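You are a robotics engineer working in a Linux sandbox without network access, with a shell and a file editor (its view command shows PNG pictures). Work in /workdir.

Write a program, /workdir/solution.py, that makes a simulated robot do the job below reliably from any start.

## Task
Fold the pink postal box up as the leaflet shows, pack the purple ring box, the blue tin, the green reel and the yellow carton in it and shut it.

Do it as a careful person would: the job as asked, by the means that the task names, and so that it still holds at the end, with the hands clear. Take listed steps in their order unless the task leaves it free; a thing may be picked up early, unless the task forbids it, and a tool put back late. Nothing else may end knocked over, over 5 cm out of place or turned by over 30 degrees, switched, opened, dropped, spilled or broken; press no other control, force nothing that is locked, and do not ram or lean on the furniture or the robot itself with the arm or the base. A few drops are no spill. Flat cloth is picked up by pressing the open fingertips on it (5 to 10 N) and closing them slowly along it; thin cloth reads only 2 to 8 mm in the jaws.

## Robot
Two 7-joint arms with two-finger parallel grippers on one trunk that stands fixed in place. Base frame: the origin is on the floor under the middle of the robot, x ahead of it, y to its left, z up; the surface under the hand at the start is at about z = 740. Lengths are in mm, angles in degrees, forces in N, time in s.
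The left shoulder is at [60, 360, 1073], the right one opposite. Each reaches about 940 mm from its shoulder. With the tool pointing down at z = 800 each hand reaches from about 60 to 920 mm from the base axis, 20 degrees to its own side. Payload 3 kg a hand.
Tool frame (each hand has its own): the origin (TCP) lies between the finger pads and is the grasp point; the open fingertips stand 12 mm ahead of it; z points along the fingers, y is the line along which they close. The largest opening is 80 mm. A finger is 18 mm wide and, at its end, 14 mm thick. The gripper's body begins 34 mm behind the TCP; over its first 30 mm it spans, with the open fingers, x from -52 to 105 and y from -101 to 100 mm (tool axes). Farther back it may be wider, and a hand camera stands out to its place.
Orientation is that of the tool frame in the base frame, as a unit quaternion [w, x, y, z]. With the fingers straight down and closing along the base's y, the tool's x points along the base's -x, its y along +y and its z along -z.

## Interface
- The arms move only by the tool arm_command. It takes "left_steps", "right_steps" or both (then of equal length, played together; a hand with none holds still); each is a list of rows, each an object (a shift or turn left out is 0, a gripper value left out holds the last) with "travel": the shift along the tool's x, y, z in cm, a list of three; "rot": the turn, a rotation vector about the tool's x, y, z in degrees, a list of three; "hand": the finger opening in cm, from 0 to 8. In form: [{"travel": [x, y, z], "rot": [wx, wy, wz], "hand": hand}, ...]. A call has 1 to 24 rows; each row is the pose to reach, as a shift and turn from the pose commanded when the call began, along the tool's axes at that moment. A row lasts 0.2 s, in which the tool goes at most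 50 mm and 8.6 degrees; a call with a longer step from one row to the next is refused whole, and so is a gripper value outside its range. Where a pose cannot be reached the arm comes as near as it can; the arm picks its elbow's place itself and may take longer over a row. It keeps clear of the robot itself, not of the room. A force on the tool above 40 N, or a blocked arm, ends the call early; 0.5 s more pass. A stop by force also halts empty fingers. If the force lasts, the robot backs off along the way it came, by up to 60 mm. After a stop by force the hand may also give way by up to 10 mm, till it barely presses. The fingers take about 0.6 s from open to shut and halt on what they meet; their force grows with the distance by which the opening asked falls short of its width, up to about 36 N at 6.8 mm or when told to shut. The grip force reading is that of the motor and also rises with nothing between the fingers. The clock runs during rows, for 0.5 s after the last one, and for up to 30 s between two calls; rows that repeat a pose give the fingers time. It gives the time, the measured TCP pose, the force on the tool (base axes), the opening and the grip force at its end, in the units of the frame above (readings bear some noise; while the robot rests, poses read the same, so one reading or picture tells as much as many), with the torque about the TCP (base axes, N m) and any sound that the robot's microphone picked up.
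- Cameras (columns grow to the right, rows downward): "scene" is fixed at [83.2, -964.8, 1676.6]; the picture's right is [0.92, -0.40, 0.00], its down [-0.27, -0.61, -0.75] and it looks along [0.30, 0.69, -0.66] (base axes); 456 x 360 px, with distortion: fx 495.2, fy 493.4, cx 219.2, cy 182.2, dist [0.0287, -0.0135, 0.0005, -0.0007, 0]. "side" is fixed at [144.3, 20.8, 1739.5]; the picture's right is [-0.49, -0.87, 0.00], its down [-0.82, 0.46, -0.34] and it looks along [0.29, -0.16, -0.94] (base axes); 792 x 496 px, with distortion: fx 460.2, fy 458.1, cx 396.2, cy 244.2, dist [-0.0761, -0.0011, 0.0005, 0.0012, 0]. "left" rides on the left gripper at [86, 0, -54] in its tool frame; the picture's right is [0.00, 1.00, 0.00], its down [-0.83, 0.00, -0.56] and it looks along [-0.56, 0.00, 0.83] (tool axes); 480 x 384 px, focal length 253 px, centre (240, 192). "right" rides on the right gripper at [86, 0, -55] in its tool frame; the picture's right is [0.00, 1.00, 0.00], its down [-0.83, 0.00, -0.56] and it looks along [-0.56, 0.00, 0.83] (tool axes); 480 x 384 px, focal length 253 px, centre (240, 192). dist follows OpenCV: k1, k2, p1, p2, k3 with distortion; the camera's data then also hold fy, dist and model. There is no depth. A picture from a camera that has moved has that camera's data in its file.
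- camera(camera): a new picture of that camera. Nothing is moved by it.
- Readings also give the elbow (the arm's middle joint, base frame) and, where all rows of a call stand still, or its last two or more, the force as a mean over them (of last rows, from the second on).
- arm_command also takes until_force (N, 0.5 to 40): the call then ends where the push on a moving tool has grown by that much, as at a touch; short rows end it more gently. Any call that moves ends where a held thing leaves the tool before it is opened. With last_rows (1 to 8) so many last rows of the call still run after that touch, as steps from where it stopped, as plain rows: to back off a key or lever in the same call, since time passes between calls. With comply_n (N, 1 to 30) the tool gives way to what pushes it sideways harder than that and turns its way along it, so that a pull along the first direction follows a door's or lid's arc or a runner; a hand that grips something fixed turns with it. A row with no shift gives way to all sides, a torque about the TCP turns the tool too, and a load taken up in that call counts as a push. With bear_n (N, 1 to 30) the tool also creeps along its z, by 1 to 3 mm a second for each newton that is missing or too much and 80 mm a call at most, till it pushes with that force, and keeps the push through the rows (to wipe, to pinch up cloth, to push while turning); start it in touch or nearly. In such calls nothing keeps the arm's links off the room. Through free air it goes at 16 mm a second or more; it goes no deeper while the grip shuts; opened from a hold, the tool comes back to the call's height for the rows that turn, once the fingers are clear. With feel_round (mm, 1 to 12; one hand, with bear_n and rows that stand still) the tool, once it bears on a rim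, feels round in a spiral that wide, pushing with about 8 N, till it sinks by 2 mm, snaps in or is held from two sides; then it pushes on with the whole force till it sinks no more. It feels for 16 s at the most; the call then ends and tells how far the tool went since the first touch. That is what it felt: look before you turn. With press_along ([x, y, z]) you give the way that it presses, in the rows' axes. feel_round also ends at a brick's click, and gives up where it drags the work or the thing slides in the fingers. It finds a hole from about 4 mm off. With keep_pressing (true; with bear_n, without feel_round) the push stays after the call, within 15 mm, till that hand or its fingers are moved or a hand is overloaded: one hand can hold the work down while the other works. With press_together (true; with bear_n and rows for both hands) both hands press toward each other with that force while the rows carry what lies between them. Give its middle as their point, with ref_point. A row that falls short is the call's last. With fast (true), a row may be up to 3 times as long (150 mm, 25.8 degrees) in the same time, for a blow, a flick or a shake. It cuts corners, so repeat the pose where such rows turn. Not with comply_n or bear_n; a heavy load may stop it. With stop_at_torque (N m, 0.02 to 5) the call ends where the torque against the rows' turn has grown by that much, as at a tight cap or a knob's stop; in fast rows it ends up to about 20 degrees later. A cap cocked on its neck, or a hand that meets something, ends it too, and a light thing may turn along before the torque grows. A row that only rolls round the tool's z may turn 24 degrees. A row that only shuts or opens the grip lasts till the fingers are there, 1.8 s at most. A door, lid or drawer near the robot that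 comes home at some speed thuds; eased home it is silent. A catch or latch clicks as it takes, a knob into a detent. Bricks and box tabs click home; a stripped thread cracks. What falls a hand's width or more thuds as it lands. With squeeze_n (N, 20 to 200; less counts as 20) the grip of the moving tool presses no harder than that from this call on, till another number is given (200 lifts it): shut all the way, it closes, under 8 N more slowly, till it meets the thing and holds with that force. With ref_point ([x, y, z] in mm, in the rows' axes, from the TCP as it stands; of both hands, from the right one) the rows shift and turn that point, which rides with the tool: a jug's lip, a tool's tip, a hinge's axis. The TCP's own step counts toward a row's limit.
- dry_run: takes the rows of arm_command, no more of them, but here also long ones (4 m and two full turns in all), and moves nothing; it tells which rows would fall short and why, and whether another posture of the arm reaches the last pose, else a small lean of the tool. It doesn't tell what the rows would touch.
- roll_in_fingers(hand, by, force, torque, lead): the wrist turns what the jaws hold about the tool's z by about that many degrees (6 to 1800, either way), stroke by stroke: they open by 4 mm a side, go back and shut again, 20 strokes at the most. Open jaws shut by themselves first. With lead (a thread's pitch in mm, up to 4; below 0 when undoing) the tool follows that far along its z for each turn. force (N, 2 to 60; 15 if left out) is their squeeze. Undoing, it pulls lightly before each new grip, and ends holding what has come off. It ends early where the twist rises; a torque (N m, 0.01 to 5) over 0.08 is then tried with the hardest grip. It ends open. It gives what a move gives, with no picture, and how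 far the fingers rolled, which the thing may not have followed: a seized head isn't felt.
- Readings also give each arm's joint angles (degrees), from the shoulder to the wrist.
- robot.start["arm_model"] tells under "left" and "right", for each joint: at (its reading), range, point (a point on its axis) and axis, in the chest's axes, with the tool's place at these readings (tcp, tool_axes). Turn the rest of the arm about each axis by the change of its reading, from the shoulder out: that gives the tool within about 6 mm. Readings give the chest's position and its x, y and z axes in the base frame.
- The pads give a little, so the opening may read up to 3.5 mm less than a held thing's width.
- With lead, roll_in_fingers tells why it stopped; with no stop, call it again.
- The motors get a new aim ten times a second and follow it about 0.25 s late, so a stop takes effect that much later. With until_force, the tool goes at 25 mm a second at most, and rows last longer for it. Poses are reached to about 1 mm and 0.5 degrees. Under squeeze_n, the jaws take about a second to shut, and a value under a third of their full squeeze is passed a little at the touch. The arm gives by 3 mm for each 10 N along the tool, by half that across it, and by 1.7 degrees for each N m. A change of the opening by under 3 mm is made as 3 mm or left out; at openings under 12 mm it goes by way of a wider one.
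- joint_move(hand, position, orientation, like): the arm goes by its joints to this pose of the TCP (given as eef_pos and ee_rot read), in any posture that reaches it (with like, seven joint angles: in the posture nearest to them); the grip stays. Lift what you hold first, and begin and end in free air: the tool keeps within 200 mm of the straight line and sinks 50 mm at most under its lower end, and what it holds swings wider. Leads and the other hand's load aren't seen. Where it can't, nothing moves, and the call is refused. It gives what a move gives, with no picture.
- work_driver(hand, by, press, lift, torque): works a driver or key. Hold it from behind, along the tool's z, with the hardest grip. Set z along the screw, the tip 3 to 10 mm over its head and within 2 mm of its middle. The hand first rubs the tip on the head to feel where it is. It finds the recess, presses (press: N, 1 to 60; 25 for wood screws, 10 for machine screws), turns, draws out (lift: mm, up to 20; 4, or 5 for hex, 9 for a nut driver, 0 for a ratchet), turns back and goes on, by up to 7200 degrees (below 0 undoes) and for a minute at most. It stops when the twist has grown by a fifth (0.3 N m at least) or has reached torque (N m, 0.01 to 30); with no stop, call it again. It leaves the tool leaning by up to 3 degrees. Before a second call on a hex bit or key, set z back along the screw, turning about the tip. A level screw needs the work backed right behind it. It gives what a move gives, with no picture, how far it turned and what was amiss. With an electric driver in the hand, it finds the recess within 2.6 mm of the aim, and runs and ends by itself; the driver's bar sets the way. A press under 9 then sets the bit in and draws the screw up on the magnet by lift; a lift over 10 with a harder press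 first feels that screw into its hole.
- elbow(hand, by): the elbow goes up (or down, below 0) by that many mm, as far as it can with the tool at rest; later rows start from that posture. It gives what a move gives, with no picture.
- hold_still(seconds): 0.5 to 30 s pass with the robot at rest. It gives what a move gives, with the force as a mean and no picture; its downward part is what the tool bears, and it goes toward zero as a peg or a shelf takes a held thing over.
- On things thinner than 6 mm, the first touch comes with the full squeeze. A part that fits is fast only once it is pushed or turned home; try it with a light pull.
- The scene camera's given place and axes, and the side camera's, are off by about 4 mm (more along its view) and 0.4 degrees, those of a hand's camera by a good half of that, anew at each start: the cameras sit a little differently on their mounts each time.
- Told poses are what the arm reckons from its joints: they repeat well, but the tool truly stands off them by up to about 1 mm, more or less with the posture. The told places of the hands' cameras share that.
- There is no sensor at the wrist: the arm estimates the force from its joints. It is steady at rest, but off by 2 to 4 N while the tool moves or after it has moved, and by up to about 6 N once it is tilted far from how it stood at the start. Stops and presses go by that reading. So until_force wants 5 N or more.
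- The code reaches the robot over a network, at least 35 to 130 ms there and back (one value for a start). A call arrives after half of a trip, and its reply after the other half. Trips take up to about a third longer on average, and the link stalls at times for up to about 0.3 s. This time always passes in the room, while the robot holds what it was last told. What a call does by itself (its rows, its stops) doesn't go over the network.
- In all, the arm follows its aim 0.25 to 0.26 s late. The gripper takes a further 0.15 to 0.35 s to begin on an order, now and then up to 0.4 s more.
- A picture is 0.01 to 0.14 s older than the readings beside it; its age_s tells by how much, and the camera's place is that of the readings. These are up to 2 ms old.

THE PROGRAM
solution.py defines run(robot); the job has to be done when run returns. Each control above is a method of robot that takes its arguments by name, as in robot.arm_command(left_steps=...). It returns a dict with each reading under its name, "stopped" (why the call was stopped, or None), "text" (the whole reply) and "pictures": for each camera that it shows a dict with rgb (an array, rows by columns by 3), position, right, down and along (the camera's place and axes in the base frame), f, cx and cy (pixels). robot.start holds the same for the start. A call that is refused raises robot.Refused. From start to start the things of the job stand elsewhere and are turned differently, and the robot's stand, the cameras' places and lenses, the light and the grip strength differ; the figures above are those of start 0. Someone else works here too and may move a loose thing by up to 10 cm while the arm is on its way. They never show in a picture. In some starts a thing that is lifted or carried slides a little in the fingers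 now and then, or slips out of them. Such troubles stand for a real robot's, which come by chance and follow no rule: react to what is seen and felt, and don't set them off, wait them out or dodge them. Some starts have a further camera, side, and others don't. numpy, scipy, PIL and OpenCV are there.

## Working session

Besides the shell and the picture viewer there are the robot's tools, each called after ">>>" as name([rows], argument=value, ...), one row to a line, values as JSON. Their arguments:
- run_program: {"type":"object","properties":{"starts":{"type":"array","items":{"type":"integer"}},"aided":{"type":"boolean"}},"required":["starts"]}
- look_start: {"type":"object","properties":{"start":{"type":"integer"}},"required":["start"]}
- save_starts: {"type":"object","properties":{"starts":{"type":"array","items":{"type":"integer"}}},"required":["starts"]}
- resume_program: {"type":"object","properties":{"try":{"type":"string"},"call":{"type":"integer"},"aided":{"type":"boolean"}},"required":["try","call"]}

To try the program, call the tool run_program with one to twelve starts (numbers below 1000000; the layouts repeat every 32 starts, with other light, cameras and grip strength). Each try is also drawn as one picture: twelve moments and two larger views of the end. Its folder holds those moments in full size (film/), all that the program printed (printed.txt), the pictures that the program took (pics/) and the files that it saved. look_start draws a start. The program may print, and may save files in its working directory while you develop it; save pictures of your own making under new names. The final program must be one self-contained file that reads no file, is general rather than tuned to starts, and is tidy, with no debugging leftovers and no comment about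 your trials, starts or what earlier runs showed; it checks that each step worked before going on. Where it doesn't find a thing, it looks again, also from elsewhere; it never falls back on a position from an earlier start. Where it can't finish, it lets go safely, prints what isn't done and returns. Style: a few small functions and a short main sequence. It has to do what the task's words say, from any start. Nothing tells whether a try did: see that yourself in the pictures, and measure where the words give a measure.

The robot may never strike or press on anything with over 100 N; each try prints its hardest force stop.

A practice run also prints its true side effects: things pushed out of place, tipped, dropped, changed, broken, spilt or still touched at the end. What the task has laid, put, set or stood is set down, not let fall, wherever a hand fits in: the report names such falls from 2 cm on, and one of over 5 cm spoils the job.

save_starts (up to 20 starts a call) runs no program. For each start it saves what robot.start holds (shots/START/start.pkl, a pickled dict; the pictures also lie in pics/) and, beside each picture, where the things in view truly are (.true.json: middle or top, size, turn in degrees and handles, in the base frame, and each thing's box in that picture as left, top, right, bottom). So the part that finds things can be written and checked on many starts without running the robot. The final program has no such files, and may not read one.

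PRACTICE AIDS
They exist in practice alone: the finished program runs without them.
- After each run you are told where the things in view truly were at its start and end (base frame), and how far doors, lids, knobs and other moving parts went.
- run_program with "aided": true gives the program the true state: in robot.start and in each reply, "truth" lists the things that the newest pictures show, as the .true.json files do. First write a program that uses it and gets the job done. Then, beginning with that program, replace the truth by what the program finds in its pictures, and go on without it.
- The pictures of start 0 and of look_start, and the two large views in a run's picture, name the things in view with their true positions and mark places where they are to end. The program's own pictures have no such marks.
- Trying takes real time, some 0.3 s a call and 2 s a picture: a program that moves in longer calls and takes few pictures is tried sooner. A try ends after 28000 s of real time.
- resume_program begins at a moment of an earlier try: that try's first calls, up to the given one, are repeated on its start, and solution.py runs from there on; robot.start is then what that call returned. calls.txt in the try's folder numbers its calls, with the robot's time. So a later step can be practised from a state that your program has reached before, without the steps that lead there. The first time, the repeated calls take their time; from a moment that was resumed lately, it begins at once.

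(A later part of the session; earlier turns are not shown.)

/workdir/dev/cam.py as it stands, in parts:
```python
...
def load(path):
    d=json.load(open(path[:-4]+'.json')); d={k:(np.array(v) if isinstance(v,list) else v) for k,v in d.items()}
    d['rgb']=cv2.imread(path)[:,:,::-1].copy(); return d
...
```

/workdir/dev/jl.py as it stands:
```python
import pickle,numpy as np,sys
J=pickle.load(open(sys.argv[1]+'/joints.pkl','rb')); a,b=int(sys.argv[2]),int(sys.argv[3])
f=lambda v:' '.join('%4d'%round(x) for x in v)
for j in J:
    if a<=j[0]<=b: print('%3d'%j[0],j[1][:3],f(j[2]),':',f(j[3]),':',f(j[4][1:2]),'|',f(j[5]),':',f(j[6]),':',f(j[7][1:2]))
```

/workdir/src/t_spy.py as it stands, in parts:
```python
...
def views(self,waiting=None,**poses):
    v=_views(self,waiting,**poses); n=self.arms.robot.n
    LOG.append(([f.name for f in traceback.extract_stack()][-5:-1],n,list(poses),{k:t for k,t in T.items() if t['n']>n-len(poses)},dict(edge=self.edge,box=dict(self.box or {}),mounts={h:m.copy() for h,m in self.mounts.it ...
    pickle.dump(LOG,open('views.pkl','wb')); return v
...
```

>>> run_program(starts=[0,27,16,1,3,11], aided=true)

```text
start 0: the program ran to its end; ended at 983 s after 372 calls; force stops 1, the hardest at 40 N; side effects: none; picture: runs/088_start0/film.png
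truly, at the start (base frame, mm): pink postal box middle [536.0, 4.0, 741.0], turned 148.0 degrees; purple ring box middle [364.0, 81.0, 755.0], turned -113.0 degrees; pink postal box inside top [536.0, 2.0, 743.0], turned 148.0 degrees; blue tin middle [540.0, 237.0, 751.0], turned 20.0 degrees; green reel middle [667.0, -336.0, 750.0], turned 29.0 degrees; yellow carton middle [492.0, -375.0, 751.0], turned 89.0 degrees; pink postal box inner wall middle [608.0, 121.0, 741.0], turned to 0.0 degrees (shut 90.0, open 0.0); pink postal box wall top middle [596.0, 100.0, 741.0], turned to -0.0 degrees (shut 90.0, open 0.0); pink postal box front wall middle [583.0, 79.0, 741.0], turned to -0.0 degrees (shut 90.0, open 0.0); pink postal box right front ear middle [483.0, 143.0, 741.0], turned to -0.0 degrees (shut 90.0, open 0.0); pink postal box left front ear middle [684.0, 19.0, 741.0], turned to -0.0 degrees (shut 90.0, open 0.0); pink postal box left lid wing middle [537.0, -201.0, 741.0], turned to 0.0 degrees (shut 90.0, open 0.0); pink postal box right side middle [436.0, 66.0, 741.0], turned to 0.0 degrees (shut 90.0, open 0.0); pink postal box lid flap middle [406.0, -209.0, 741.0], turned to 0.0 degrees (shut 90.0, open 0.0); pink postal box lid middle [447.0, -142.0, 741.0], turned to -0.0 degrees (shut 90.0, open 0.0); pink postal box left side middle [637.0, -58.0, 741.0], turned to 0.0 degrees (shut 90.0, open 0.0)
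truly, at the end (base frame, mm): pink postal box middle [501.0, -37.0, 741.0], turned 1.0 degrees; purple ring box middle [464.0, -60.0, 758.0], turned 1.0 degrees; pink postal box inside top [501.0, -36.0, 743.0], turned 1.0 degrees; blue tin middle [464.0, -16.0, 754.0], turned 131.0 degrees; yellow carton middle [536.0, -61.0, 754.0], turned -180.0 degrees; pink postal box wall top middle [502.0, -101.0, 785.0], turned to 89.3 degrees (shut 90.0, open 0.0); pink postal box left front ear middle [432.0, -102.0, 763.0], turned to 89.5 degrees (shut 90.0, open 0.0); pink postal box left back ear middle [427.0, 25.0, 763.0], turned to 89.3 degrees (shut 90.0, open 0.0); pink postal box back wall middle [499.0, 30.0, 763.0], turned to 87.2 degrees (shut 90.0, open 0.0); pink postal box front wall middle [502.0, -104.0, 763.0], turned to 89.3 degrees (shut 90.0, open 0.0); pink postal box inner wall middle [502.0, -97.0, 763.0], turned to 89.7 degrees (shut 90.0, open 0.0); pink postal box lid flap middle [502.0, -92.0, 763.0], turned to 84.9 degrees (shut 90.0, open 0.0); pink postal box lid middle [500.0, -30.0, 782.0], turned to 94.6 degrees (shut 90.0, open 0.0); pink postal box left lid wing middle [409.0, -34.0, 766.0], turned to 93.1 degrees (shut 90.0, open 0.0); pink postal box right front ear middle [571.0, -100.0, 763.0], turned to 89.5 degrees (shut 90.0, open 0.0); pink postal box right back ear middle [572.0, 27.0, 763.0], turned to 89.3 degrees (shut 90.0, open 0.0)
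truly, parts that move: pink postal box inner wall turns from 90 (shut) to 0 (open) degrees: 0 at the start, 0 to 109.3 on the way, 89.7 at the end; pink postal box wall top turns from 90 (shut) to 0 (open) degrees: -0 at the start, -0.1 to 89.8 on the way, 89.3 at the end; pink postal box front wall turns from 90 (shut) to 0 (open) degrees: -0 at the start, -0 to 91.6 on the way, 89.3 at the end; pink postal box right front ear turns from 90 (shut) to 0 (open) degrees: -0 at the start, -0 to 152.9 on the way, 89.5 at the end; pink postal box left front ear turns from 90 (shut) to 0 (open) degrees: -0 at the start, -0 to 152.2 on the way, 89.5 at the end; pink postal box left lid wing turns from 90 (shut) to 0 (open) degrees: 0 at the start, 0 to 166.3 on the way, 93.1 at the end; pink postal box right side turns from 90 (shut) to 0 (open) degrees: 0 at the start, 0 to 132.8 on the way, 89.5 at the end; pink postal box lid flap turns from 90 (shut) to 0 (open) degrees: 0 at the start, 0 to 121 on the way, 84.9 at the end
#6 536 4 148 q0.81
#35 536 4 148
Drawing back: stopped in row 23 (right hand): the force on the tool passed its limit at 40 N (the readings are from after the stop); the commanded pose is now the measured one
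#50 486 11 -168
#63 448 -33 -98
#72 476 -41 -90
#83 476 -41 -90
#92 476 -42 -90 ls22
#101 476 -41 -90 rs23
#111 476 -42 -90 ls77
#121 476 -42 -90 rs78
#143 477 -40 -90 ls72 lfe89 lbe89
#161 477 -40 -90 ls76 rs72 rfe90 rbe89
#166 477 -38 -90 rs78
 #180 heard: click, click
#189 476 -38 -91 front91 top85/90 inner95/89 ls89 rs88
#204 426 -39 -90 base37
#213 425 -37 -90 flap25
#226 425 -37 -90 flap66
#235 425 -38 -90 lw22
#244 425 -38 -90 rw23
#253 425 -38 -90 lw95
#266 426 -38 -90 rw94
#278 426 -38 -90 base1 back35
#292 426 -38 -90
#310 426 -38 -90
#327 426 -38 -90
#344 426 -38 -90
#358 500 -37 0
#372 501 -37 1 q0.85 back87 lid93 flap85
The box is folded, packed and shut.

start 27: the program ran to its end; ended at 940 s after 351 calls; force stops 0; side effects: none; picture: runs/088_start27/film.png
truly, at the start (base frame, mm): pink postal box middle [584.0, 134.0, 741.0], turned -101.0 degrees; purple ring box middle [779.0, 333.0, 755.0], turned -43.0 degrees; pink postal box inside top [586.0, 134.0, 743.0], turned -101.0 degrees; blue tin middle [560.0, 361.0, 751.0], turned 158.0 degrees; green reel middle [574.0, -98.0, 750.0], turned 113.0 degrees; yellow carton middle [801.0, -105.0, 751.0], turned 117.0 degrees; pink postal box left front ear middle [518.0, 267.0, 741.0], turned to -0.0 degrees (shut 90.0, open 0.0); pink postal box left side middle [606.0, 250.0, 741.0], turned to 0.0 degrees (shut 90.0, open 0.0); pink postal box right back ear middle [648.0, 2.0, 741.0], turned to 0.0 degrees (shut 90.0, open 0.0); pink postal box front wall middle [497.0, 151.0, 741.0], turned to -0.0 degrees (shut 90.0, open 0.0); pink postal box wall top middle [473.0, 156.0, 741.0], turned to -0.0 degrees (shut 90.0, open 0.0); pink postal box inner wall middle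 [449.0, 160.0, 741.0], turned to 0.0 degrees (shut 90.0, open 0.0); pink postal box right lid wing middle [734.0, -5.0, 741.0], turned to 0.0 degrees (shut 90.0, open 0.0); pink postal box right side middle [562.0, 18.0, 741.0], turned to 0.0 degrees (shut 90.0, open 0.0); pink postal box left back ear middle [692.0, 233.0, 741.0], turned to 0.0 degrees (shut 90.0, open 0.0); pink postal box right front ear middle [473.0, 35.0, 741.0], turned to -0.0 degrees (shut 90.0, open 0.0)
truly, at the end (base frame, mm): pink postal box middle [516.0, -42.0, 741.0], turned 0.0 degrees; purple ring box middle [480.0, -65.0, 758.0], turned 89.0 degrees; pink postal box inside top [516.0, -40.0, 743.0], turned 0.0 degrees; green reel middle [553.0, -24.0, 753.0], turned 171.0 degrees; yellow carton middle [551.0, -69.0, 754.0], turned 178.0 degrees; pink postal box wall top middle [516.0, -105.0, 785.0], turned to 86.7 degrees (shut 90.0, open 0.0); pink postal box left front ear middle [446.0, -105.0, 763.0], turned to 89.5 degrees (shut 90.0, open 0.0); pink postal box left back ear middle [445.0, 22.0, 763.0], turned to 89.3 degrees (shut 90.0, open 0.0); pink postal box front wall middle [516.0, -109.0, 763.0], turned to 89.3 degrees (shut 90.0, open 0.0); pink postal box back wall middle [517.0, 26.0, 763.0], turned to 87.1 degrees (shut 90.0, open 0.0); pink postal box inner wall middle [516.0, -102.0, 764.0], turned to 92.3 degrees (shut 90.0, open 0.0); pink postal box lid flap middle [516.0, -97.0, 765.0], turned to 85.5 degrees (shut 90.0, open 0.0); pink postal box lid middle [516.0, -35.0, 783.0], turned to 94.1 degrees (shut 90.0, open 0.0); pink postal box left lid wing middle [425.0, -36.0, 767.0], turned to 92.5 degrees (shut 90.0, open 0.0); pink postal box right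 front ear middle [586.0, -106.0, 763.0], turned to 89.5 degrees (shut 90.0, open 0.0); pink postal box right back ear middle [589.0, 21.0, 763.0], turned to 89.3 degrees (shut 90.0, open 0.0)
truly, parts that move: pink postal box left front ear turns from 90 (shut) to 0 (open) degrees: -0 at the start, -0 to 151.9 on the way, 89.5 at the end; pink postal box left side turns from 90 (shut) to 0 (open) degrees: 0 at the start, 0 to 133.3 on the way, 89.8 at the end; pink postal box right back ear turns from 90 (shut) to 0 (open) degrees: 0 at the start, -0.1 to 154.3 on the way, 89.3 at the end; pink postal box front wall turns from 90 (shut) to 0 (open) degrees: -0 at the start, -0 to 91.6 on the way, 89.3 at the end; pink postal box wall top turns from 90 (shut) to 0 (open) degrees: -0 at the start, -0 to 87.2 on the way, 86.7 at the end; pink postal box inner wall turns from 90 (shut) to 0 (open) degrees: 0 at the start, 0 to 110 on the way, 92.3 at the end; pink postal box right lid wing turns from 90 (shut) to 0 (open) degrees: 0 at the start, 0 to 168.8 on the way, 94.3 at the end; pink postal box right side turns from 90 (shut) to 0 (open) degrees: 0 at the start, 0 to 134.1 on the way, 89.3 at the end
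#6 585 133 -101 q0.75
 #21 right hand out of reach, approached as far as the arm can: row 8 (row 8: the arm is stretched; short by 32.0 mm and 0.0 degrees)
Drawing back: a pose is out of reach
#40 585 133 -101 ERR 1.1 -1.6 -0.2
#48 552 -24 -102 ERR 1.3 -1.3 0.1
#55 578 -40 -91 ERR 0.9 -1.6 0.0
#65 578 -40 -91
#74 577 -39 -91 ls22
#83 578 -38 -91 rs23
#93 579 -38 -91 ls77
#103 580 -38 -91 rs78
#120 580 -37 -91 ls72 lfe88 lbe88
#138 580 -38 -90 ls76 rs73 rfe87 rbe91
#143 580 -37 -90 rs78
 #157 heard: click, click
#164 580 -38 -90 front91 top84 inner95 ls88 rs88
#179 504 -40 -89 base37
#188 502 -38 -90 flap23
#201 503 -39 -90 flap69
#210 503 -38 -90 lw21
#219 503 -39 -90 rw22
#230 504 -39 -90 lw93
#241 504 -39 -90 rw96
#253 504 -39 -90 base0 back35
#271 505 -38 -90
#287 504 -38 -90
#306 504 -39 -90
#323 505 -39 -90
#337 518 -40 0 q0.84
#351 517 -41 0 back87 lid95 flap85
The box is folded, packed and shut.

start 16: the program ran to its end; ended at 934 s after 359 calls; force stops 0; side effects: none; picture: runs/088_start16/film.png
truly, at the start (base frame, mm): pink postal box middle [537.0, -146.0, 741.0], turned -94.0 degrees; purple ring box middle [636.0, 58.0, 755.0], turned 116.0 degrees; pink postal box inside top [538.0, -146.0, 743.0], turned -94.0 degrees; blue tin middle [612.0, 184.0, 751.0], turned 28.0 degrees; green reel middle [546.0, -335.0, 750.0], turned -8.0 degrees; yellow carton middle [645.0, -336.0, 751.0], turned -37.0 degrees; pink postal box right front ear middle [438.0, -257.0, 741.0], turned to -0.0 degrees (shut 90.0, open 0.0); pink postal box right side middle [528.0, -264.0, 741.0], turned to 0.0 degrees (shut 90.0, open 0.0); pink postal box front wall middle [448.0, -140.0, 741.0], turned to -0.0 degrees (shut 90.0, open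 0.0); pink postal box wall top middle [424.0, -138.0, 741.0], turned to -0.0 degrees (shut 90.0, open 0.0); pink postal box inner wall middle [399.0, -136.0, 741.0], turned to 0.0 degrees (shut 90.0, open 0.0); pink postal box right back ear middle [615.0, -270.0, 741.0], turned to 0.0 degrees (shut 90.0, open 0.0); pink postal box left side middle [545.0, -28.0, 741.0], turned to 0.0 degrees (shut 90.0, open 0.0); pink postal box back wall middle [625.0, -153.0, 741.0], turned to -0.0 degrees (shut 90.0, open 0.0); pink postal box left back ear middle [633.0, -35.0, 741.0], turned to 0.0 degrees (shut 90.0, open 0.0); pink postal box left front ear middle [455.0, -22.0, 741.0], turned to -0.0 degrees (shut 90.0, open 0.0)
truly, at the end (base frame, mm): pink postal box middle [499.0, -40.0, 741.0], turned 0.0 degrees; purple ring box middle [463.0, -63.0, 758.0], turned -180.0 degrees; pink postal box inside top [499.0, -38.0, 743.0], turned 0.0 degrees; blue tin middle [463.0, -16.0, 754.0], turned 152.0 degrees; yellow carton middle [536.0, -65.0, 754.0], turned 0.0 degrees; pink postal box wall top middle [500.0, -103.0, 785.0], turned to 89.3 degrees (shut 90.0, open 0.0); pink postal box left front ear middle [430.0, -103.0, 763.0], turned to 89.5 degrees (shut 90.0, open 0.0); pink postal box left back ear middle [427.0, 24.0, 763.0], turned to 89.3 degrees (shut 90.0, open 0.0); pink postal box front wall middle [500.0, -106.0, 763.0], turned to 89.3 degrees (shut 90.0, open 0.0); pink postal box back wall middle [499.0, 28.0, 763.0], turned to 87.2 degrees (shut 90.0, open 0.0); pink postal box inner wall middle [500.0, -99.0, 763.0], turned to 89.7 degrees (shut 90.0, open 0.0); pink postal box lid flap middle [500.0, -95.0, 764.0], turned to 85.2 degrees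 (shut 90.0, open 0.0); pink postal box lid middle [499.0, -33.0, 783.0], turned to 94.3 degrees (shut 90.0, open 0.0); pink postal box left lid wing middle [408.0, -35.0, 767.0], turned to 92.7 degrees (shut 90.0, open 0.0); pink postal box right front ear middle [569.0, -103.0, 763.0], turned to 89.5 degrees (shut 90.0, open 0.0); pink postal box right back ear middle [571.0, 24.0, 763.0], turned to 89.3 degrees (shut 90.0, open 0.0)
truly, parts that move: pink postal box right front ear turns from 90 (shut) to 0 (open) degrees: -0 at the start, -0 to 150.4 on the way, 89.5 at the end; pink postal box right side turns from 90 (shut) to 0 (open) degrees: 0 at the start, 0 to 133.7 on the way, 89.4 at the end; pink postal box front wall turns from 90 (shut) to 0 (open) degrees: -0 at the start, -0 to 91.7 on the way, 89.3 at the end; pink postal box wall top turns from 90 (shut) to 0 (open) degrees: -0 at the start, -0 to 89.8 on the way, 89.3 at the end; pink postal box inner wall turns from 90 (shut) to 0 (open) degrees: 0 at the start, 0 to 108.9 on the way, 89.7 at the end; pink postal box right back ear turns from 90 (shut) to 0 (open) degrees: 0 at the start, 0 to 154.4 on the way, 89.3 at the end; pink postal box left side turns from 90 (shut) to 0 (open) degrees: 0 at the start, 0 to 131.7 on the way, 89.7 at the end; pink postal box back wall turns from 90 (shut) to 0 (open) degrees: -0 at the start, -0.1 to 90.6 on the way, 87.2 at the end
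#6 536 -147 -94 q0.50
#35 536 -147 -94
#43 497 -40 -94
#50 526 -40 -90
#60 526 -40 -90
#69 527 -40 -90 ls22
#78 528 -39 -90 rs22
#88 528 -39 -90 ls76
#98 529 -39 -90 rs78
#115 529 -37 -90 ls72 lfe89 lbe88
#133 530 -38 -90 ls76 rs72 rfe87 rbe90
#138 530 -37 -90 rs78
 #152 heard: click, click
#159 530 -38 -90 front91 top85/90 inner95/89 ls88 rs88
#174 477 -41 -89 back36
#189 474 -39 -90 base39 back0
#198 472 -37 -91 flap23
#211 472 -37 -91 flap69
#220 473 -37 -91 lw21
#229 473 -37 -91 rw20
#240 473 -37 -91 lw94
#251 473 -37 -91 rw96
#263 474 -37 -90 base1 back36
#279 474 -37 -90
#295 474 -37 -90
#312 474 -37 -90
#331 475 -37 -90
#345 500 -38 0 ERR -0.1 1.9 0.3
#359 500 -38 0 back87 lid94 flap85
The box is folded, packed and shut.

start 1: the program ran to its end; ended at 79 s after 39 calls; force stops 0; side effects: none; picture: runs/088_start1/film.png
truly, at the start (base frame, mm): pink postal box middle [623.0, -41.0, 741.0], turned 20.0 degrees; purple ring box middle [762.0, 187.0, 755.0], turned 52.0 degrees; pink postal box inside top [622.0, -39.0, 743.0], turned 20.0 degrees; blue tin middle [607.0, 340.0, 751.0], turned 147.0 degrees; green reel middle [792.0, -214.0, 750.0], turned 28.0 degrees; yellow carton middle [679.0, -282.0, 751.0], turned -73.0 degrees; pink postal box left front ear middle [544.0, -166.0, 741.0], turned to -0.0 degrees (shut 90.0, open 0.0); pink postal box lid flap middle [536.0, 194.0, 741.0], turned to 0.0 degrees (shut 90.0, open 0.0); pink postal box left side middle [512.0, -82.0, 741.0], turned to 0.0 degrees (shut 90.0, open 0.0); pink postal box right lid wing middle [664.0, 160.0, 741.0], turned to 0.0 degrees (shut 90.0, open 0.0); pink postal box lid middle [564.0, 120.0, 741.0], turned to -0.0 degrees (shut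 90.0, open 0.0); pink postal box front wall middle [654.0, -123.0, 741.0], turned to -0.0 degrees (shut 90.0, open 0.0); pink postal box left back ear middle [482.0, 1.0, 741.0], turned to 0.0 degrees (shut 90.0, open 0.0); pink postal box wall top middle [662.0, -147.0, 741.0], turned to -0.0 degrees (shut 90.0, open 0.0); pink postal box inner wall middle [671.0, -170.0, 741.0], turned to 0.0 degrees (shut 90.0, open 0.0); pink postal box right back ear middle [703.0, 82.0, 741.0], turned to 0.0 degrees (shut 90.0, open 0.0)
truly, at the end (base frame, mm): pink postal box middle [623.0, -41.0, 741.0], turned 20.0 degrees; purple ring box middle [474.0, 345.0, 755.0], turned 90.0 degrees; pink postal box inside top [622.0, -39.0, 743.0], turned 20.0 degrees; blue tin middle [607.0, 340.0, 751.0], turned 147.0 degrees; green reel middle [792.0, -214.0, 750.0], turned 28.0 degrees; yellow carton middle [679.0, -282.0, 751.0], turned -73.0 degrees; pink postal box lid flap middle [536.0, 194.0, 741.0], turned to 0.0 degrees (shut 90.0, open 0.0); pink postal box left front ear middle [544.0, -166.0, 741.0], turned to -0.0 degrees (shut 90.0, open 0.0); pink postal box lid middle [564.0, 120.0, 741.0], turned to -0.0 degrees (shut 90.0, open 0.0); pink postal box left side middle [512.0, -82.0, 741.0], turned to 0.0 degrees (shut 90.0, open 0.0); pink postal box left lid wing middle [461.0, 85.0, 741.0], turned to 0.0 degrees (shut 90.0, open 0.0); pink postal box right lid wing middle [664.0, 160.0, 741.0], turned to 0.0 degrees (shut 90.0, open 0.0); pink postal box inner wall middle [671.0, -170.0, 741.0], turned to 0.0 degrees (shut 90.0, open 0.0); pink postal box wall top middle [662.0, -147.0, 741.0], turned to -0.0 degrees (shut 90.0, open 0.0); pink postal box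 front wall middle [654.0, -123.0, 741.0], turned to -0.0 degrees (shut 90.0, open 0.0); pink postal box back wall middle [592.0, 42.0, 741.0], turned to -0.0 degrees (shut 90.0, open 0.0)
truly, parts that move: pink postal box left front ear turns from 90 (shut) to 0 (open) degrees: -0 at the start, -0 to -0 on the way, -0 at the end; pink postal box lid flap turns from 90 (shut) to 0 (open) degrees: 0 at the start, 0 to 0 on the way, 0 at the end; pink postal box left side turns from 90 (shut) to 0 (open) degrees: 0 at the start, 0 to 0 on the way, 0 at the end; pink postal box right lid wing turns from 90 (shut) to 0 (open) degrees: 0 at the start, 0 to 0 on the way, 0 at the end; pink postal box lid turns from 90 (shut) to 0 (open) degrees: -0 at the start, -0 to -0 on the way, -0 at the end; pink postal box front wall turns from 90 (shut) to 0 (open) degrees: -0 at the start, -0 to -0 on the way, -0 at the end; pink postal box left back ear turns from 90 (shut) to 0 (open) degrees: 0 at the start, 0 to 0 on the way, 0 at the end; pink postal box wall top turns from 90 (shut) to 0 (open) degrees: -0 at the start, -0 to -0 on the way, -0 at the end
#6 622 -41 20
 #21 right hand out of reach, approached as far as the arm can: row 8 (row 8: the arm is stretched; short by 36.0 mm and 0.0 degrees)
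Drawing back: a pose is out of reach
 #26 right hand out of reach, approached as far as the arm can: row 8 (row 8: the arm is stretched; short by 34.0 mm and 0.0 degrees)
Drawing back: a pose is out of reach
 #31 right hand out of reach, approached as far as the arm can: row 8 (row 8: the arm is stretched; short by 34.0 mm and 0.0 degrees)
Drawing back: a pose is out of reach
 #36 right hand out of reach, approached as far as the arm can: row 8 (row 8: the arm is stretched; short by 34.0 mm and 0.0 degrees)
Drawing back: a pose is out of reach
Not done: make room, lay the blank square, fold the sides, fold the ears, roll the front wall, fold the back wall, fold the flap, fold the wings, pack the things, shut the lid (it is not right after 4 tries).

start 3: the program ran to its end; ended at 80 s after 39 calls; force stops 0; side effects: none; picture: runs/088_start3/film.png
truly, at the start (base frame, mm): pink postal box middle [600.0, 7.0, 741.0], turned -142.0 degrees; purple ring box middle [592.0, 327.0, 755.0], turned 3.0 degrees; pink postal box inside top [601.0, 6.0, 743.0], turned -142.0 degrees; blue tin middle [767.0, 236.0, 751.0], turned 112.0 degrees; green reel middle [799.0, -314.0, 750.0], turned -68.0 degrees; yellow carton middle [453.0, -238.0, 751.0], turned 45.0 degrees; pink postal box right lid wing middle [623.0, -196.0, 741.0], turned to 0.0 degrees (shut 90.0, open 0.0); pink postal box right back ear middle [562.0, -135.0, 741.0], turned to 0.0 degrees (shut 90.0, open 0.0); pink postal box left front ear middle [637.0, 151.0, 741.0], turned to -0.0 degrees (shut 90.0, open 0.0); pink postal box inner wall middle [515.0, 115.0, 741.0], turned to 0.0 degrees (shut 90.0, open 0.0); pink postal box wall top middle [530.0, 96.0, 741.0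], turned to -0.0 degrees (shut 90.0, open 0.0); pink postal box front wall middle [546.0, 76.0, 741.0], turned to -0.0 degrees (shut 90.0, open 0.0); pink postal box right side middle [507.0, -66.0, 741.0], turned to 0.0 degrees (shut 90.0, open 0.0); pink postal box lid middle [706.0, -128.0, 741.0], turned to -0.0 degrees (shut 90.0, open 0.0); pink postal box left side middle [693.0, 80.0, 741.0], turned to 0.0 degrees (shut 90.0, open 0.0); pink postal box lid flap middle [755.0, -189.0, 741.0], turned to 0.0 degrees (shut 90.0, open 0.0)
truly, at the end (base frame, mm): pink postal box middle [600.0, 7.0, 741.0], turned -142.0 degrees; purple ring box middle [592.0, 327.0, 755.0], turned 3.0 degrees; pink postal box inside top [601.0, 6.0, 743.0], turned -142.0 degrees; blue tin middle [468.0, 345.0, 751.0], turned 128.0 degrees; green reel middle [799.0, -314.0, 750.0], turned -68.0 degrees; yellow carton middle [453.0, -238.0, 751.0], turned 45.0 degrees; pink postal box right back ear middle [562.0, -135.0, 741.0], turned to 0.0 degrees (shut 90.0, open 0.0); pink postal box right lid wing middle [623.0, -196.0, 741.0], turned to 0.0 degrees (shut 90.0, open 0.0); pink postal box inner wall middle [515.0, 115.0, 741.0], turned to 0.0 degrees (shut 90.0, open 0.0); pink postal box wall top middle [530.0, 96.0, 741.0], turned to -0.0 degrees (shut 90.0, open 0.0); pink postal box left front ear middle [637.0, 151.0, 741.0], turned to -0.0 degrees (shut 90.0, open 0.0); pink postal box front wall middle [546.0, 76.0, 741.0], turned to -0.0 degrees (shut 90.0, open 0.0); pink postal box right side middle [507.0, -66.0, 741.0], turned to 0.0 degrees (shut 90.0, open 0.0); pink postal box lid middle [706.0, -128.0, 741.0], turned to -0.0 degrees (shut 90.0, open 0.0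); pink postal box back wall middle [655.0, -62.0, 741.0], turned to -0.0 degrees (shut 90.0, open 0.0); pink postal box left side middle [693.0, 80.0, 741.0], turned to 0.0 degrees (shut 90.0, open 0.0)
truly, parts that move: pink postal box right lid wing turns from 90 (shut) to 0 (open) degrees: 0 at the start, 0 to 0 on the way, 0 at the end; pink postal box right back ear turns from 90 (shut) to 0 (open) degrees: 0 at the start, 0 to 0 on the way, 0 at the end; pink postal box left front ear turns from 90 (shut) to 0 (open) degrees: -0 at the start, -0 to -0 on the way, -0 at the end; pink postal box inner wall turns from 90 (shut) to 0 (open) degrees: 0 at the start, 0 to 0 on the way, 0 at the end; pink postal box wall top turns from 90 (shut) to 0 (open) degrees: -0 at the start, -0 to -0 on the way, -0 at the end; pink postal box front wall turns from 90 (shut) to 0 (open) degrees: -0 at the start, -0 to -0 on the way, -0 at the end; pink postal box right side turns from 90 (shut) to 0 (open) degrees: 0 at the start, 0 to 0 on the way, 0 at the end; pink postal box lid turns from 90 (shut) to 0 (open) degrees: -0 at the start, -0 to -0 on the way, -0 at the end
#6 601 6 -142 q0.85
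 #21 right hand out of reach, approached as far as the arm can: row 9 (row 9: the arm is stretched; short by 34.0 mm and 0.0 degrees)
Drawing back: a pose is out of reach
 #26 right hand out of reach, approached as far as the arm can: row 9 (row 9: the arm is stretched; short by 30.0 mm and 0.0 degrees)
Drawing back: a pose is out of reach
 #31 right hand out of reach, approached as far as the arm can: row 9 (row 9: the arm is stretched; short by 30.0 mm and 0.0 degrees)
Drawing back: a pose is out of reach
 #36 right hand out of reach, approached as far as the arm can: row 9 (row 9: the arm is stretched; short by 30.0 mm and 0.0 degrees)
Drawing back: a pose is out of reach
Not done: make room, lay the blank square, fold the sides, fold the ears, roll the front wall, fold the back wall, fold the flap, fold the wings, pack the things, shut the lid (it is not right after 4 tries).

start 11: the program ran to its end; ended at 866 s after 328 calls; force stops 1, the hardest at 40 N; side effects: none; picture: runs/088_start11/film.png
truly, at the start (base frame, mm): pink postal box middle [491.0, 171.0, 741.0], turned 90.0 degrees; purple ring box middle [351.0, 405.0, 755.0], turned 161.0 degrees; pink postal box inside top [489.0, 171.0, 743.0], turned 90.0 degrees; blue tin middle [525.0, 491.0, 751.0], turned 15.0 degrees; green reel middle [631.0, -110.0, 750.0], turned 13.0 degrees; yellow carton middle [722.0, 53.0, 751.0], turned -151.0 degrees; pink postal box left side middle [491.0, 53.0, 741.0], turned to 0.0 degrees (shut 90.0, open 0.0); pink postal box left front ear middle [581.0, 53.0, 741.0], turned to -0.0 degrees (shut 90.0, open 0.0); pink postal box left back ear middle [403.0, 53.0, 741.0], turned to 0.0 degrees (shut 90.0, open 0.0); pink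 postal box right side middle [491.0, 289.0, 741.0], turned to 0.0 degrees (shut 90.0, open 0.0); pink postal box front wall middle [579.0, 171.0, 741.0], turned to -0.0 degrees (shut 90.0, open 0.0); pink postal box right back ear middle [403.0, 289.0, 741.0], turned to 0.0 degrees (shut 90.0, open 0.0); pink postal box left lid wing middle [317.0, 63.0, 741.0], turned to 0.0 degrees (shut 90.0, open 0.0); pink postal box wall top middle [604.0, 171.0, 741.0], turned to -0.0 degrees (shut 90.0, open 0.0); pink postal box back wall middle [403.0, 171.0, 741.0], turned to -0.0 degrees (shut 90.0, open 0.0); pink postal box inner wall middle [628.0, 171.0, 741.0], turned to 0.0 degrees (shut 90.0, open 0.0)
truly, at the end (base frame, mm): pink postal box middle [427.0, -39.0, 741.0], turned -90.0 degrees; purple ring box middle [351.0, 406.0, 755.0], turned 161.0 degrees; pink postal box inside top [429.0, -39.0, 743.0], turned -90.0 degrees; blue tin middle [525.0, 491.0, 751.0], turned 15.0 degrees; green reel middle [569.0, -425.0, 750.0], turned -2.0 degrees; yellow carton middle [570.0, 345.0, 751.0], turned 90.0 degrees; pink postal box right lid wing middle [572.0, -131.0, 815.0], turned to 94.6 degrees (shut 90.0, open 0.0); pink postal box right side middle [426.0, -136.0, 763.0], turned to 89.1 degrees (shut 90.0, open 0.0); pink postal box right back ear middle [490.0, -112.0, 763.0], turned to 89.4 degrees (shut 90.0, open 0.0); pink postal box left side middle [427.0, 57.0, 763.0], turned to 90.3 degrees (shut 90.0, open 0.0); pink postal box lid flap middle [627.0, -40.0, 852.0], turned to 66.0 degrees (shut 90.0, open 0.0); pink postal box lid middle [580.0, -40.0, 801.0], turned to -0.0 degrees (shut 90.0, open 0.0); pink postal box left front ear middle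 [364.0, 30.0, 763.0], turned to 89.5 degrees (shut 90.0, open 0.0); pink postal box wall top middle [363.0, -39.0, 785.0], turned to 89.7 degrees (shut 90.0, open 0.0); pink postal box back wall middle [511.0, -40.0, 754.0], turned to 34.5 degrees (shut 90.0, open 0.0); pink postal box inner wall middle [367.0, -39.0, 763.0], turned to 89.3 degrees (shut 90.0, open 0.0)
truly, parts that move: pink postal box left side turns from 90 (shut) to 0 (open) degrees: 0 at the start, 0 to 134 on the way, 90.3 at the end; pink postal box left front ear turns from 90 (shut) to 0 (open) degrees: -0 at the start, -0 to 154.9 on the way, 89.5 at the end; pink postal box left back ear turns from 90 (shut) to 0 (open) degrees: 0 at the start, 0 to 152.3 on the way, 87.4 at the end; pink postal box right side turns from 90 (shut) to 0 (open) degrees: 0 at the start, 0 to 131.1 on the way, 89.1 at the end; pink postal box front wall turns from 90 (shut) to 0 (open) degrees: -0 at the start, -0 to 91.7 on the way, 89.3 at the end; pink postal box right back ear turns from 90 (shut) to 0 (open) degrees: 0 at the start, 0 to 156.3 on the way, 89.4 at the end; pink postal box left lid wing turns from 90 (shut) to 0 (open) degrees: 0 at the start, 0 to 163.6 on the way, 92.2 at the end; pink postal box wall top turns from 90 (shut) to 0 (open) degrees: -0 at the start, -0 to 89.8 on the way, 89.7 at the end
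 #3 carton unseen
#9 491 172 90 q0.80
 #32 elbows 430.9 -376.0
 #33 elbows 434.0 -376.0
 #34 elbows 434.0 -376.0
 #35 elbows 426.8 -376.0
#43 491 171 90
#52 549 -31 92
#69 494 14 -177
Drawing back: stopped in row 18 (right hand): the force on the tool passed its limit at 40 N (the readings are from after the stop); the commanded pose is now the measured one
#84 459 -2 -135
#96 474 -38 -92
#108 474 -38 -92
#117 474 -41 -91 ls23
#126 474 -40 -91 rs21
#136 474 -40 -92 ls79
#146 475 -40 -91 rs77
#165 474 -42 -91 ls73 lfe90 lbe88
 #170 right hand out of reach, approached as far as the arm can: row 17 (row 17: the arm would meet the other arm; short by 4.0 mm and 5
Drawing back: a pose is out of reach
#179 494 -30 -93 ls78 rfe25
#199 494 -31 -92 rs71 rfe88 rbe92
#204 495 -30 -92 ls80 rs77
 #218 heard: click, click
#227 494 -31 -92 front91 top86/90 inner95/89 ls89 rs89
#242 427 -40 -89 base36
#253 426 -39 -90 flap24
#264 426 -39 -90 flap66
#273 426 -39 -90 lw21
#282 426 -38 -90 rw24
#291 426 -39 -90 lw93
#304 426 -39 -90 rw96
#316 427 -40 -90 base0 back34
 #318 elbows 437.0 -354.9
 #321 elbows 476.8 -354.9
 #322 elbows 476.8 -354.9
 #323 elbows 445.0 -354.9
 #323 left hand out of reach, approached as far as the arm can: row 2 (row 2: the arm would meet the robot's body; short by 8.0 mm and 0
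Drawing back: a pose is out of reach
 #324 elbows 515.1 -354.9
 #325 elbows 515.0 -354.9
 #326 left hand out of reach, approached as far as the arm can: row 4 (row 4: joint 4 at its end (1 is at the shoulder); short by 11.0 m
Not done: pack the things, shut the lid (a pose is out of reach).
```

```bash
cd /workdir; cat > dev/pl.py <<'E'
import pickle,sys
a,b=int(sys.argv[2]),int(sys.argv[3])
for v in pickle.load(open(f'runs/{sys.argv[1]}/views.pkl','rb')):
    if a<=v[1]<=b: print(v[0][-2:],v[1],v[2],{k.split()[1]:[round(x) for x in t['centre'][:2]] for k,t in v[3].items() if k.split()[0] in('purple','blue','green','yellow')},{k:[round(x) for x in p] for k,p in v[4]['places'].items()},v[4]['edge'])
E
python dev/pl.py 088_start1 0 26; python dev/jl.py runs/088_start1 18 26; python dev/pl.py 088_start27 0 30;python dev/jl.py runs/088_start27 19 30; python dev/jl.py runs/088_start11 165 176; python dev/jl.py runs/088_start11 317 328
```

```text
['search', 'pair'] 3 ['left', 'right'] {'ring': [762, 187], 'tin': [607, 340], 'reel': [792, -214], 'carton': [679, -282]} {} None
['look', 'pair'] 6 ['left', 'right'] {'ring': [762, 187], 'tin': [607, 340], 'reel': [792, -214], 'carton': [679, -282]} {'ring box': [765, 188, 142], 'tin': [611, 341, -11], 'reel': [795, -214, 134], 'carton': [682, -284, 107]} 404.0
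['park', 'approach'] 9 ['left'] {'ring': [762, 187], 'tin': [607, 340], 'reel': [792, -214], 'carton': [679, -282]} {'ring box': [765, 188, 142], 'tin': [611, 341, -11], 'reel': [795, -214, 134], 'carton': [682, -284, 107]} 404.0
['search', 'pair'] 19 ['left', 'right'] {'ring': [474, 345], 'tin': [607, 340], 'reel': [792, -214], 'carton': [679, -282]} {'ring box': [474, 345, 180], 'tin': [611, 341, -11], 'reel': [795, -214, 134], 'carton': [682, -284, 107]} 404.0
['search', 'pair'] 24 ['left', 'right'] {'ring': [474, 345], 'tin': [607, 340], 'reel': [792, -214], 'carton': [679, -282]} {'ring box': [476, 345, 91], 'tin': [611, 341, -11], 'reel': [795, -214, 134], 'carton': [682, -284, 107]} 404.0
 20 arm  480  270 1002 :   22  -15  -10  146   -4   49  -15 :  375 |  524 -220 1081 :    5    2   10  112    5   87   14 : -338
 21 arm  480  270 1002 :   22  -15  -10  146   -4   49  -15 :  375 |  763 -216  953 :    8   66    7   28   -2  107   12 : -303
 22 arm  524  220 1081 :   21    2   -7  112    6   87   13 :  335 |  525 -220 1081 :    6    2    8  112    5   87   14 : -338
 25 arm  480  270 1002 :   24  -15  -12  146   -4   49  -15 :  378 |  525 -220 1081 :    6    2    8  112    5   87   14 : -338
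 26 arm  480  270 1002 :   24  -15  -12  146   -4   49  -15 :  378 |  763 -214  952 :    9   67    6   28   -1  107   12 : -302
['search', 'pair'] 3 ['left', 'right'] {'ring': [779, 333], 'tin': [560, 361], 'reel': [574, -98], 'carton': [801, -105]} {} None
['look', 'pair'] 6 ['left', 'right'] {'ring': [779, 333], 'tin': [560, 361], 'reel': [574, -98], 'carton': [801, -105]} {'ring box': [777, 334, -41], 'tin': [561, 362, 68], 'reel': [574, -96, -32], 'carton': [805, -101, 118]} 404.0
['park', 'approach'] 9 ['right'] {'ring': [779, 333], 'tin': [560, 361], 'reel': [574, -98], 'carton': [801, -105]} {'ring box': [777, 334, -41], 'tin': [561, 362, 68], 'reel': [574, -96, -32], 'carton': [805, -101, 118]} 404.0
['search', 'pair'] 19 ['left', 'right'] {'ring': [779, 333], 'tin': [560, 361], 'reel': [575, -425], 'carton': [801, -105]} {'ring box': [777, 334, -41], 'tin': [561, 362, 68], 'reel': [574, -425, 180], 'carton': [805, -101, 118]} 404.0
['search', 'pair'] 24 ['left', 'right'] {'ring': [779, 333], 'tin': [560, 361], 'reel': [575, -425], 'carton': [801, -105]} {'ring box': [777, 334, -41], 'tin': [561, 362, 68], 'reel': [573, -425, 35], 'carton': [805, -101, 118]} 404.0
['park', 'approach'] 27 ['right'] {'ring': [779, 333], 'tin': [560, 361], 'reel': [575, -425], 'carton': [801, -105]} {'ring box': [777, 334, -41], 'tin': [561, 362, 68], 'reel': [573, -425, 35], 'carton': [801, -103, 119]} 404.0
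 20 arm  480  270 1002 :    3  -15    9  146    3   49  -20 :  347 |  524 -220 1081 :   14    2    1  112    5   87   13 : -337
 21 arm  480  270 1002 :    3  -15    9  146    3   49  -20 :  347 |  740 -129  968 :   16   67    2   25    5  109   18 : -267
 22 arm  524  220 1081 :    2    2   13  112    5   87   14 :  339 |  523 -219 1082 :   14    2    1  112    6   87   14 : -337
 25 arm  480  270 1002 :    3  -15    9  146    3   49  -20 :  347 |  524 -218 1082 :   14    2    1  112    6   87   14 : -337
 26 arm  480  270 1002 :    3  -15    9  146    3   49  -20 :  347 |  799 -104  863 :   18   50    2   77    2   40  -12 : -268
 28 arm  480  270 1002 :    3  -15    9  146    3   49  -20 :  347 |  798 -107  807 :   18   56    1   76    2   36  -10 : -264
 29 arm  480  270 1002 :    3  -15    9  146    3   49  -20 :  347 |  798 -106  759 :   18   62    1   73    1   33  -10 : -261
 30 arm  480  270 1002 :    3  -15    9  146    3   49  -20 :  347 |  798 -106  759 :   18   62    1   73    2   33  -10 : -261
166 arm  479  100  992 :   21   -5   10  137    5   44  -42 :  327 |  372 -184  827 :   62    4  -27  161   64   15 -117 : -296
167 arm  477   76  830 :   26   18    9  140   24   18 -170 :  274 |  372 -184  828 :   62    3  -27  161   64   15 -116 : -297
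168 arm  477   62  771 :   26   28   10  136   27   11 -172 :  249 |  372 -184  828 :   62    3  -27  161   64   15 -116 : -297
169 arm  477   62  772 :   26   28   10  136   27   11 -172 :  249 |  372 -184  828 :   62    3  -27  161   64   15 -116 : -297
170 arm  477   62  772 :   26   28   10  136   27   11 -172 :  249 |  379 -117  766 :  131   75  -69  150  109   61  -55 :  -74
171 arm  477   62  772 :   26   28   10  136   27   11 -172 :  249 |  378 -117  766 :  131   75  -69  150  109   61  -55 :  -74
172 arm  477   74  830 :   26   18    8  139   24   18 -170 :  273 |  379 -117  766 :  131   75  -69  150  109   61  -55 :  -74
173 arm  477   74  830 :   26   18    8  139   24   18 -170 :  273 |  378 -117  766 :  131   75  -69  150  109   61  -55 :  -74
174 arm  477   74  830 :   26   18    8  139   24   18 -170 :  273 |  370 -123  825 :  138   72  -80  155  100   63  -53 :  -94
175 arm  476   74  937 :   27    2    6  140   18   33 -163 :  309 |  370 -123  937 :  144   73 -101  156   80   71  -47 : -122
176 joi  476   74  936 :   27    2    6  140   18   33 -163 :  309 |  370 -122  938 :   -1  -22   45  162   30   28  -17 : -300
317 arm  445  107  992 :   21  -10   12  144    6   43  -42 :  336 |  480 -350 1001 :   -2  -16    3  148    1   49  -30 : -355
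318 arm  349  405  863 :   25  -20  -46  174  -37   25   -4 :  437 |  480 -350 1001 :   -2  -16    3  148    1   49  -30 : -355
```

```bash
cd /workdir; python dev/jl.py runs/088_start11 163 165;  python dev/jl.py runs/088_start11 180 196; echo; python dev/jl.py runs/088_start0 122 158; cat dev/fk.py | head -60
```

```text
163 arm  479  101  992 :   21   -5   10  137    5   44  -42 :  327 |  478 -191  992 :   25  -11   -4  145    3   44  -51 : -357
180 arm  478  101  992 :   20   -5   11  138    5   44  -42 :  326 |  477 -192  992 :   -8  -13   29  145   13   45  -58 : -320
181 joi  478  101  992 :   20   -5   11  138    5   44  -42 :  326 |  478 -192  991 :   19  -12    2  145    5   43  -52 : -351
182 arm  478  101  992 :   20   -5   11  138    5   44  -42 :  326 |  387 -170  828 :   37    5   -2  159   58   14 -109 : -297
183 arm  500   85  830 :   26   19    6  136   25   21 -174 :  272 |  387 -170  829 :   37    5   -2  159   57   14 -108 : -298
184 arm  499   73  771 :   25   29    9  133   26   14 -176 :  254 |  387 -170  829 :   37    5   -2  159   57   14 -108 : -298
185 arm  499   73  771 :   25   29    9  133   26   14 -176 :  254 |  387 -170  829 :   37    5   -2  159   57   14 -108 : -298
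186 arm  499   73  771 :   25   29    9  133   26   14 -176 :  253 |  419  -86  769 :   68   26  -24  142   37   17  -36 : -181
187 arm  500   73  771 :   25   29    9  133   26   14 -176 :  254 |  447 -102  767 :   52   26  -14  141   23   16  -70 : -209
188 hol  499   73  771 :   25   29    9  133   26   14 -176 :  254 |  447 -102  767 :   52   26  -14  141   23   16  -70 : -209
189 arm  499   73  771 :   25   29    9  133   26   14 -176 :  254 |  401 -133  828 :   84   11  -43  156   26   13   -1 : -246
190 arm  499   73  771 :   25   29    9  133   26   14 -176 :  254 |  584 -112  766 :   34   37  -10  114   25   36 -137 : -229
191 arm  499   72  771 :   25   29    9  133   26   14 -176 :  254 |  532 -106  767 :   38   31   -8  128   11   22  -67 : -227
192 hol  499   72  771 :   25   29    9  133   26   14 -176 :  254 |  533 -106  767 :   38   31   -8  128   11   22  -67 : -227
193 arm  499   72  771 :   25   29    9  133   26   14 -176 :  254 |  574 -141  828 :   12   26   10  122   -2   36 -134 : -301
194 arm  499   72  771 :   25   29    9  133   26   14 -176 :  254 |  574 -140  827 :   12   26   10  122   -2   36 -134 : -300
195 arm  500   85  830 :   26   19    6  136   25   20 -174 :  273 |  574 -140  827 :   12   26   10  122   -2   36 -134 : -301
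196 arm  497  107  992 :   22   -3    7  135    4   45  -48 :  325 |  497 -184  993 :    5   -8   16  141    8   45  -62 : -334

122 arm  377  103  828 :   33    8   11  155   55   11 -100 :  279 |  479 -188  992 :   29  -11   -7  145    3   44  -50 : -360
123 arm  377  103  828 :   33    8   11  155   55   11 -100 :  279 |  476 -156  830 :   45   14  -17  144   43   22 -191 : -268
124 arm  377  103  828 :   33    8   11  155   55   11 -100 :  279 |  476 -145  771 :   42   25  -10  139   57   17 -202 : -233
125 arm  377  103  828 :   33    8   11  155   55   11 -100 :  279 |  476 -145  771 :   42   25  -10  139   57   17 -202 : -233
126 arm  406   17  769 :   79   30  -28  135   40   22  -33 :  148 |  476 -144  771 :   42   25  -10  139   57   17 -202 : -233
127 arm  434   32  767 :   67   30  -21  134   31   20  -71 :  166 |  476 -145  771 :   42   25  -10  139   57   17 -202 : -233
128 hol  434   32  767 :   67   30  -21  134   31   20  -71 :  166 |  476 -144  771 :   42   25  -10  139   57   17 -202 : -233
129 arm  390   64  827 :   96   18  -46  149   38   17   -5 :  202 |  476 -145  771 :   42   25  -10  139   57   17 -202 : -233
130 arm  571   35  766 :   45   41  -14  108   30   39 -135 :  187 |  476 -145  772 :   42   25  -10  139   57   17 -202 : -233
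131 arm  520   32  767 :   28   34    7  122   -9   24  -48 :  237 |  476 -144  771 :   42   25  -10  139   57   17 -202 : -233
132 hol  520   31  767 :   28   34    7  122   -9   24  -48 :  237 |  476 -144  771 :   42   25  -10  139   57   17 -202 : -233
133 arm  563   64  828 :    3   32   27  117  -17   39 -120 :  311 |  476 -144  772 :   42   25  -10  139   57   17 -202 : -233
134 arm  563   64  828 :    3   32   27  117  -17   39 -120 :  311 |  476 -144  771 :   42   25  -10  139   57   17 -202 : -233
135 arm  563   64  828 :    3   32   27  117  -17   39 -120 :  311 |  476 -158  831 :   45   14  -17  144   43   22 -191 : -269
136 arm  563   64  938 :   -2   20   33  116   -9   50 -124 :  320 |  477 -156  937 :   46   -4  -22  146   18   34 -170 : -341
137 joi  563   64  937 :   24   17    6  116    3   50 -132 :  283 |  477 -157  937 :   46   -4  -22  146   18   33 -170 : -341
138 arm  563   64  937 :   24   17    6  116    3   50 -132 :  283 |  476 -158  936 :   46   -4  -22  146   18   33 -170 : -341
139 joi  563   64  937 :   24   17    6  116    3   50 -132 :  283 |  476 -158  937 :   33   -4   -9  146   19   34 -171 : -337
140 arm  480  103  992 :   20   -5   11  138    5   44  -43 :  327 |  479 -188  992 :   18  -11    3  144    5   44  -52 : -349
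141 arm  480  104  992 :   20   -5   11  138    5   44  -43 :  328 |  479 -188  992 :   18  -11    3  144    5   44  -52 : -349
144 arm  480  104  992 :   20   -5   11  138    5   44  -43 :  328 |  376 -185  828 :   43    3  -10  161   60   15 -115 : -302
145 arm  477   78  831 :   25   17    9  140   24   18 -169 :  275 |  377 -184  828 :   43    3  -10  161   60   15 -114 : -302
146 arm  477   63  772 :   26   28   10  136   27   11 -172 :  250 |  377 -184  828 :   43    3  -10  161   60   15 -114 : -302
147 arm  477   63  773 :   26   28   10  136   27   11 -172 :  250 |  377 -184  828 :   43    3  -10  161   60   15 -114 : -302
148 arm  477   63  773 :   27   28   10  136   27   11 -172 :  250 |  406  -99  769 :   64   24  -20  146   35   14  -38 : -194
149 arm  477   63  773 :   26   28   10  136   27   11 -172 :  250 |  433 -114  767 :   48   24  -11  145   20   13  -71 : -221
150 hol  477   63  773 :   26   28   10  136   27   11 -172 :  250 |  433 -114  767 :   48   24  -11  145   20   13  -71 : -221
151 arm  477   63  773 :   26   28   10  136   27   11 -172 :  250 |  389 -146  828 :   81    8  -42  159   23   10   -2 : -262
152 arm  477   63  773 :   26   28   10  136   27   11 -172 :  250 |  571 -118  767 :   34   36   -9  117   25   35 -140 : -233
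153 arm  477   63  773 :   26   28   10  136   27   11 -172 :  250 |  519 -113  767 :   40   30  -10  131   15   20  -72 : -223
154 hol  477   63  773 :   26   28   10  136   27   11 -172 :  250 |  519 -113  767 :   40   30  -10  131   15   20  -72 : -223
155 arm  477   63  773 :   26   28   10  136   27   11 -172 :  250 |  563 -147  828 :   15   24    7  125    1   34 -139 : -297
156 arm  477   63  773 :   26   28   10  136   27   11 -172 :  250 |  563 -147  827 :   15   24    7  125    1   34 -138 : -297
157 arm  477   76  831 :   26   17    8  140   24   18 -169 :  274 |  563 -147  827 :   15   24    7  125    1   34 -138 : -297
158 arm  480  105  992 :   19   -5   12  138    5   45  -52 :  327 |  480 -188  992 :    7  -11   14  144    9   46  -70 : -338
import pickle,numpy as np
from scipy.spatial.transform import Rotation as Ro
S=pickle.load(open('/workdir/shots/0/start.pkl','rb'))
def fk(hand,q):
    m=S['arm_model'][hand]; P=np.array(m['point']+[m['tcp']],float); A=np.array(m['axis'],float); T=np.array(m['tool_axes'],float)
    for i in range(7):
        R=Ro.from_rotvec(A[i]*np.radians(q[i]-m['at'][i])).as_matrix()
        P[i+1:]=P[i]+(P[i+1:]-P[i])@R.T; A[i+1:]=A[i+1:]@R.T; T=T@R.T
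    return P+(0,0,1073),A,T
```

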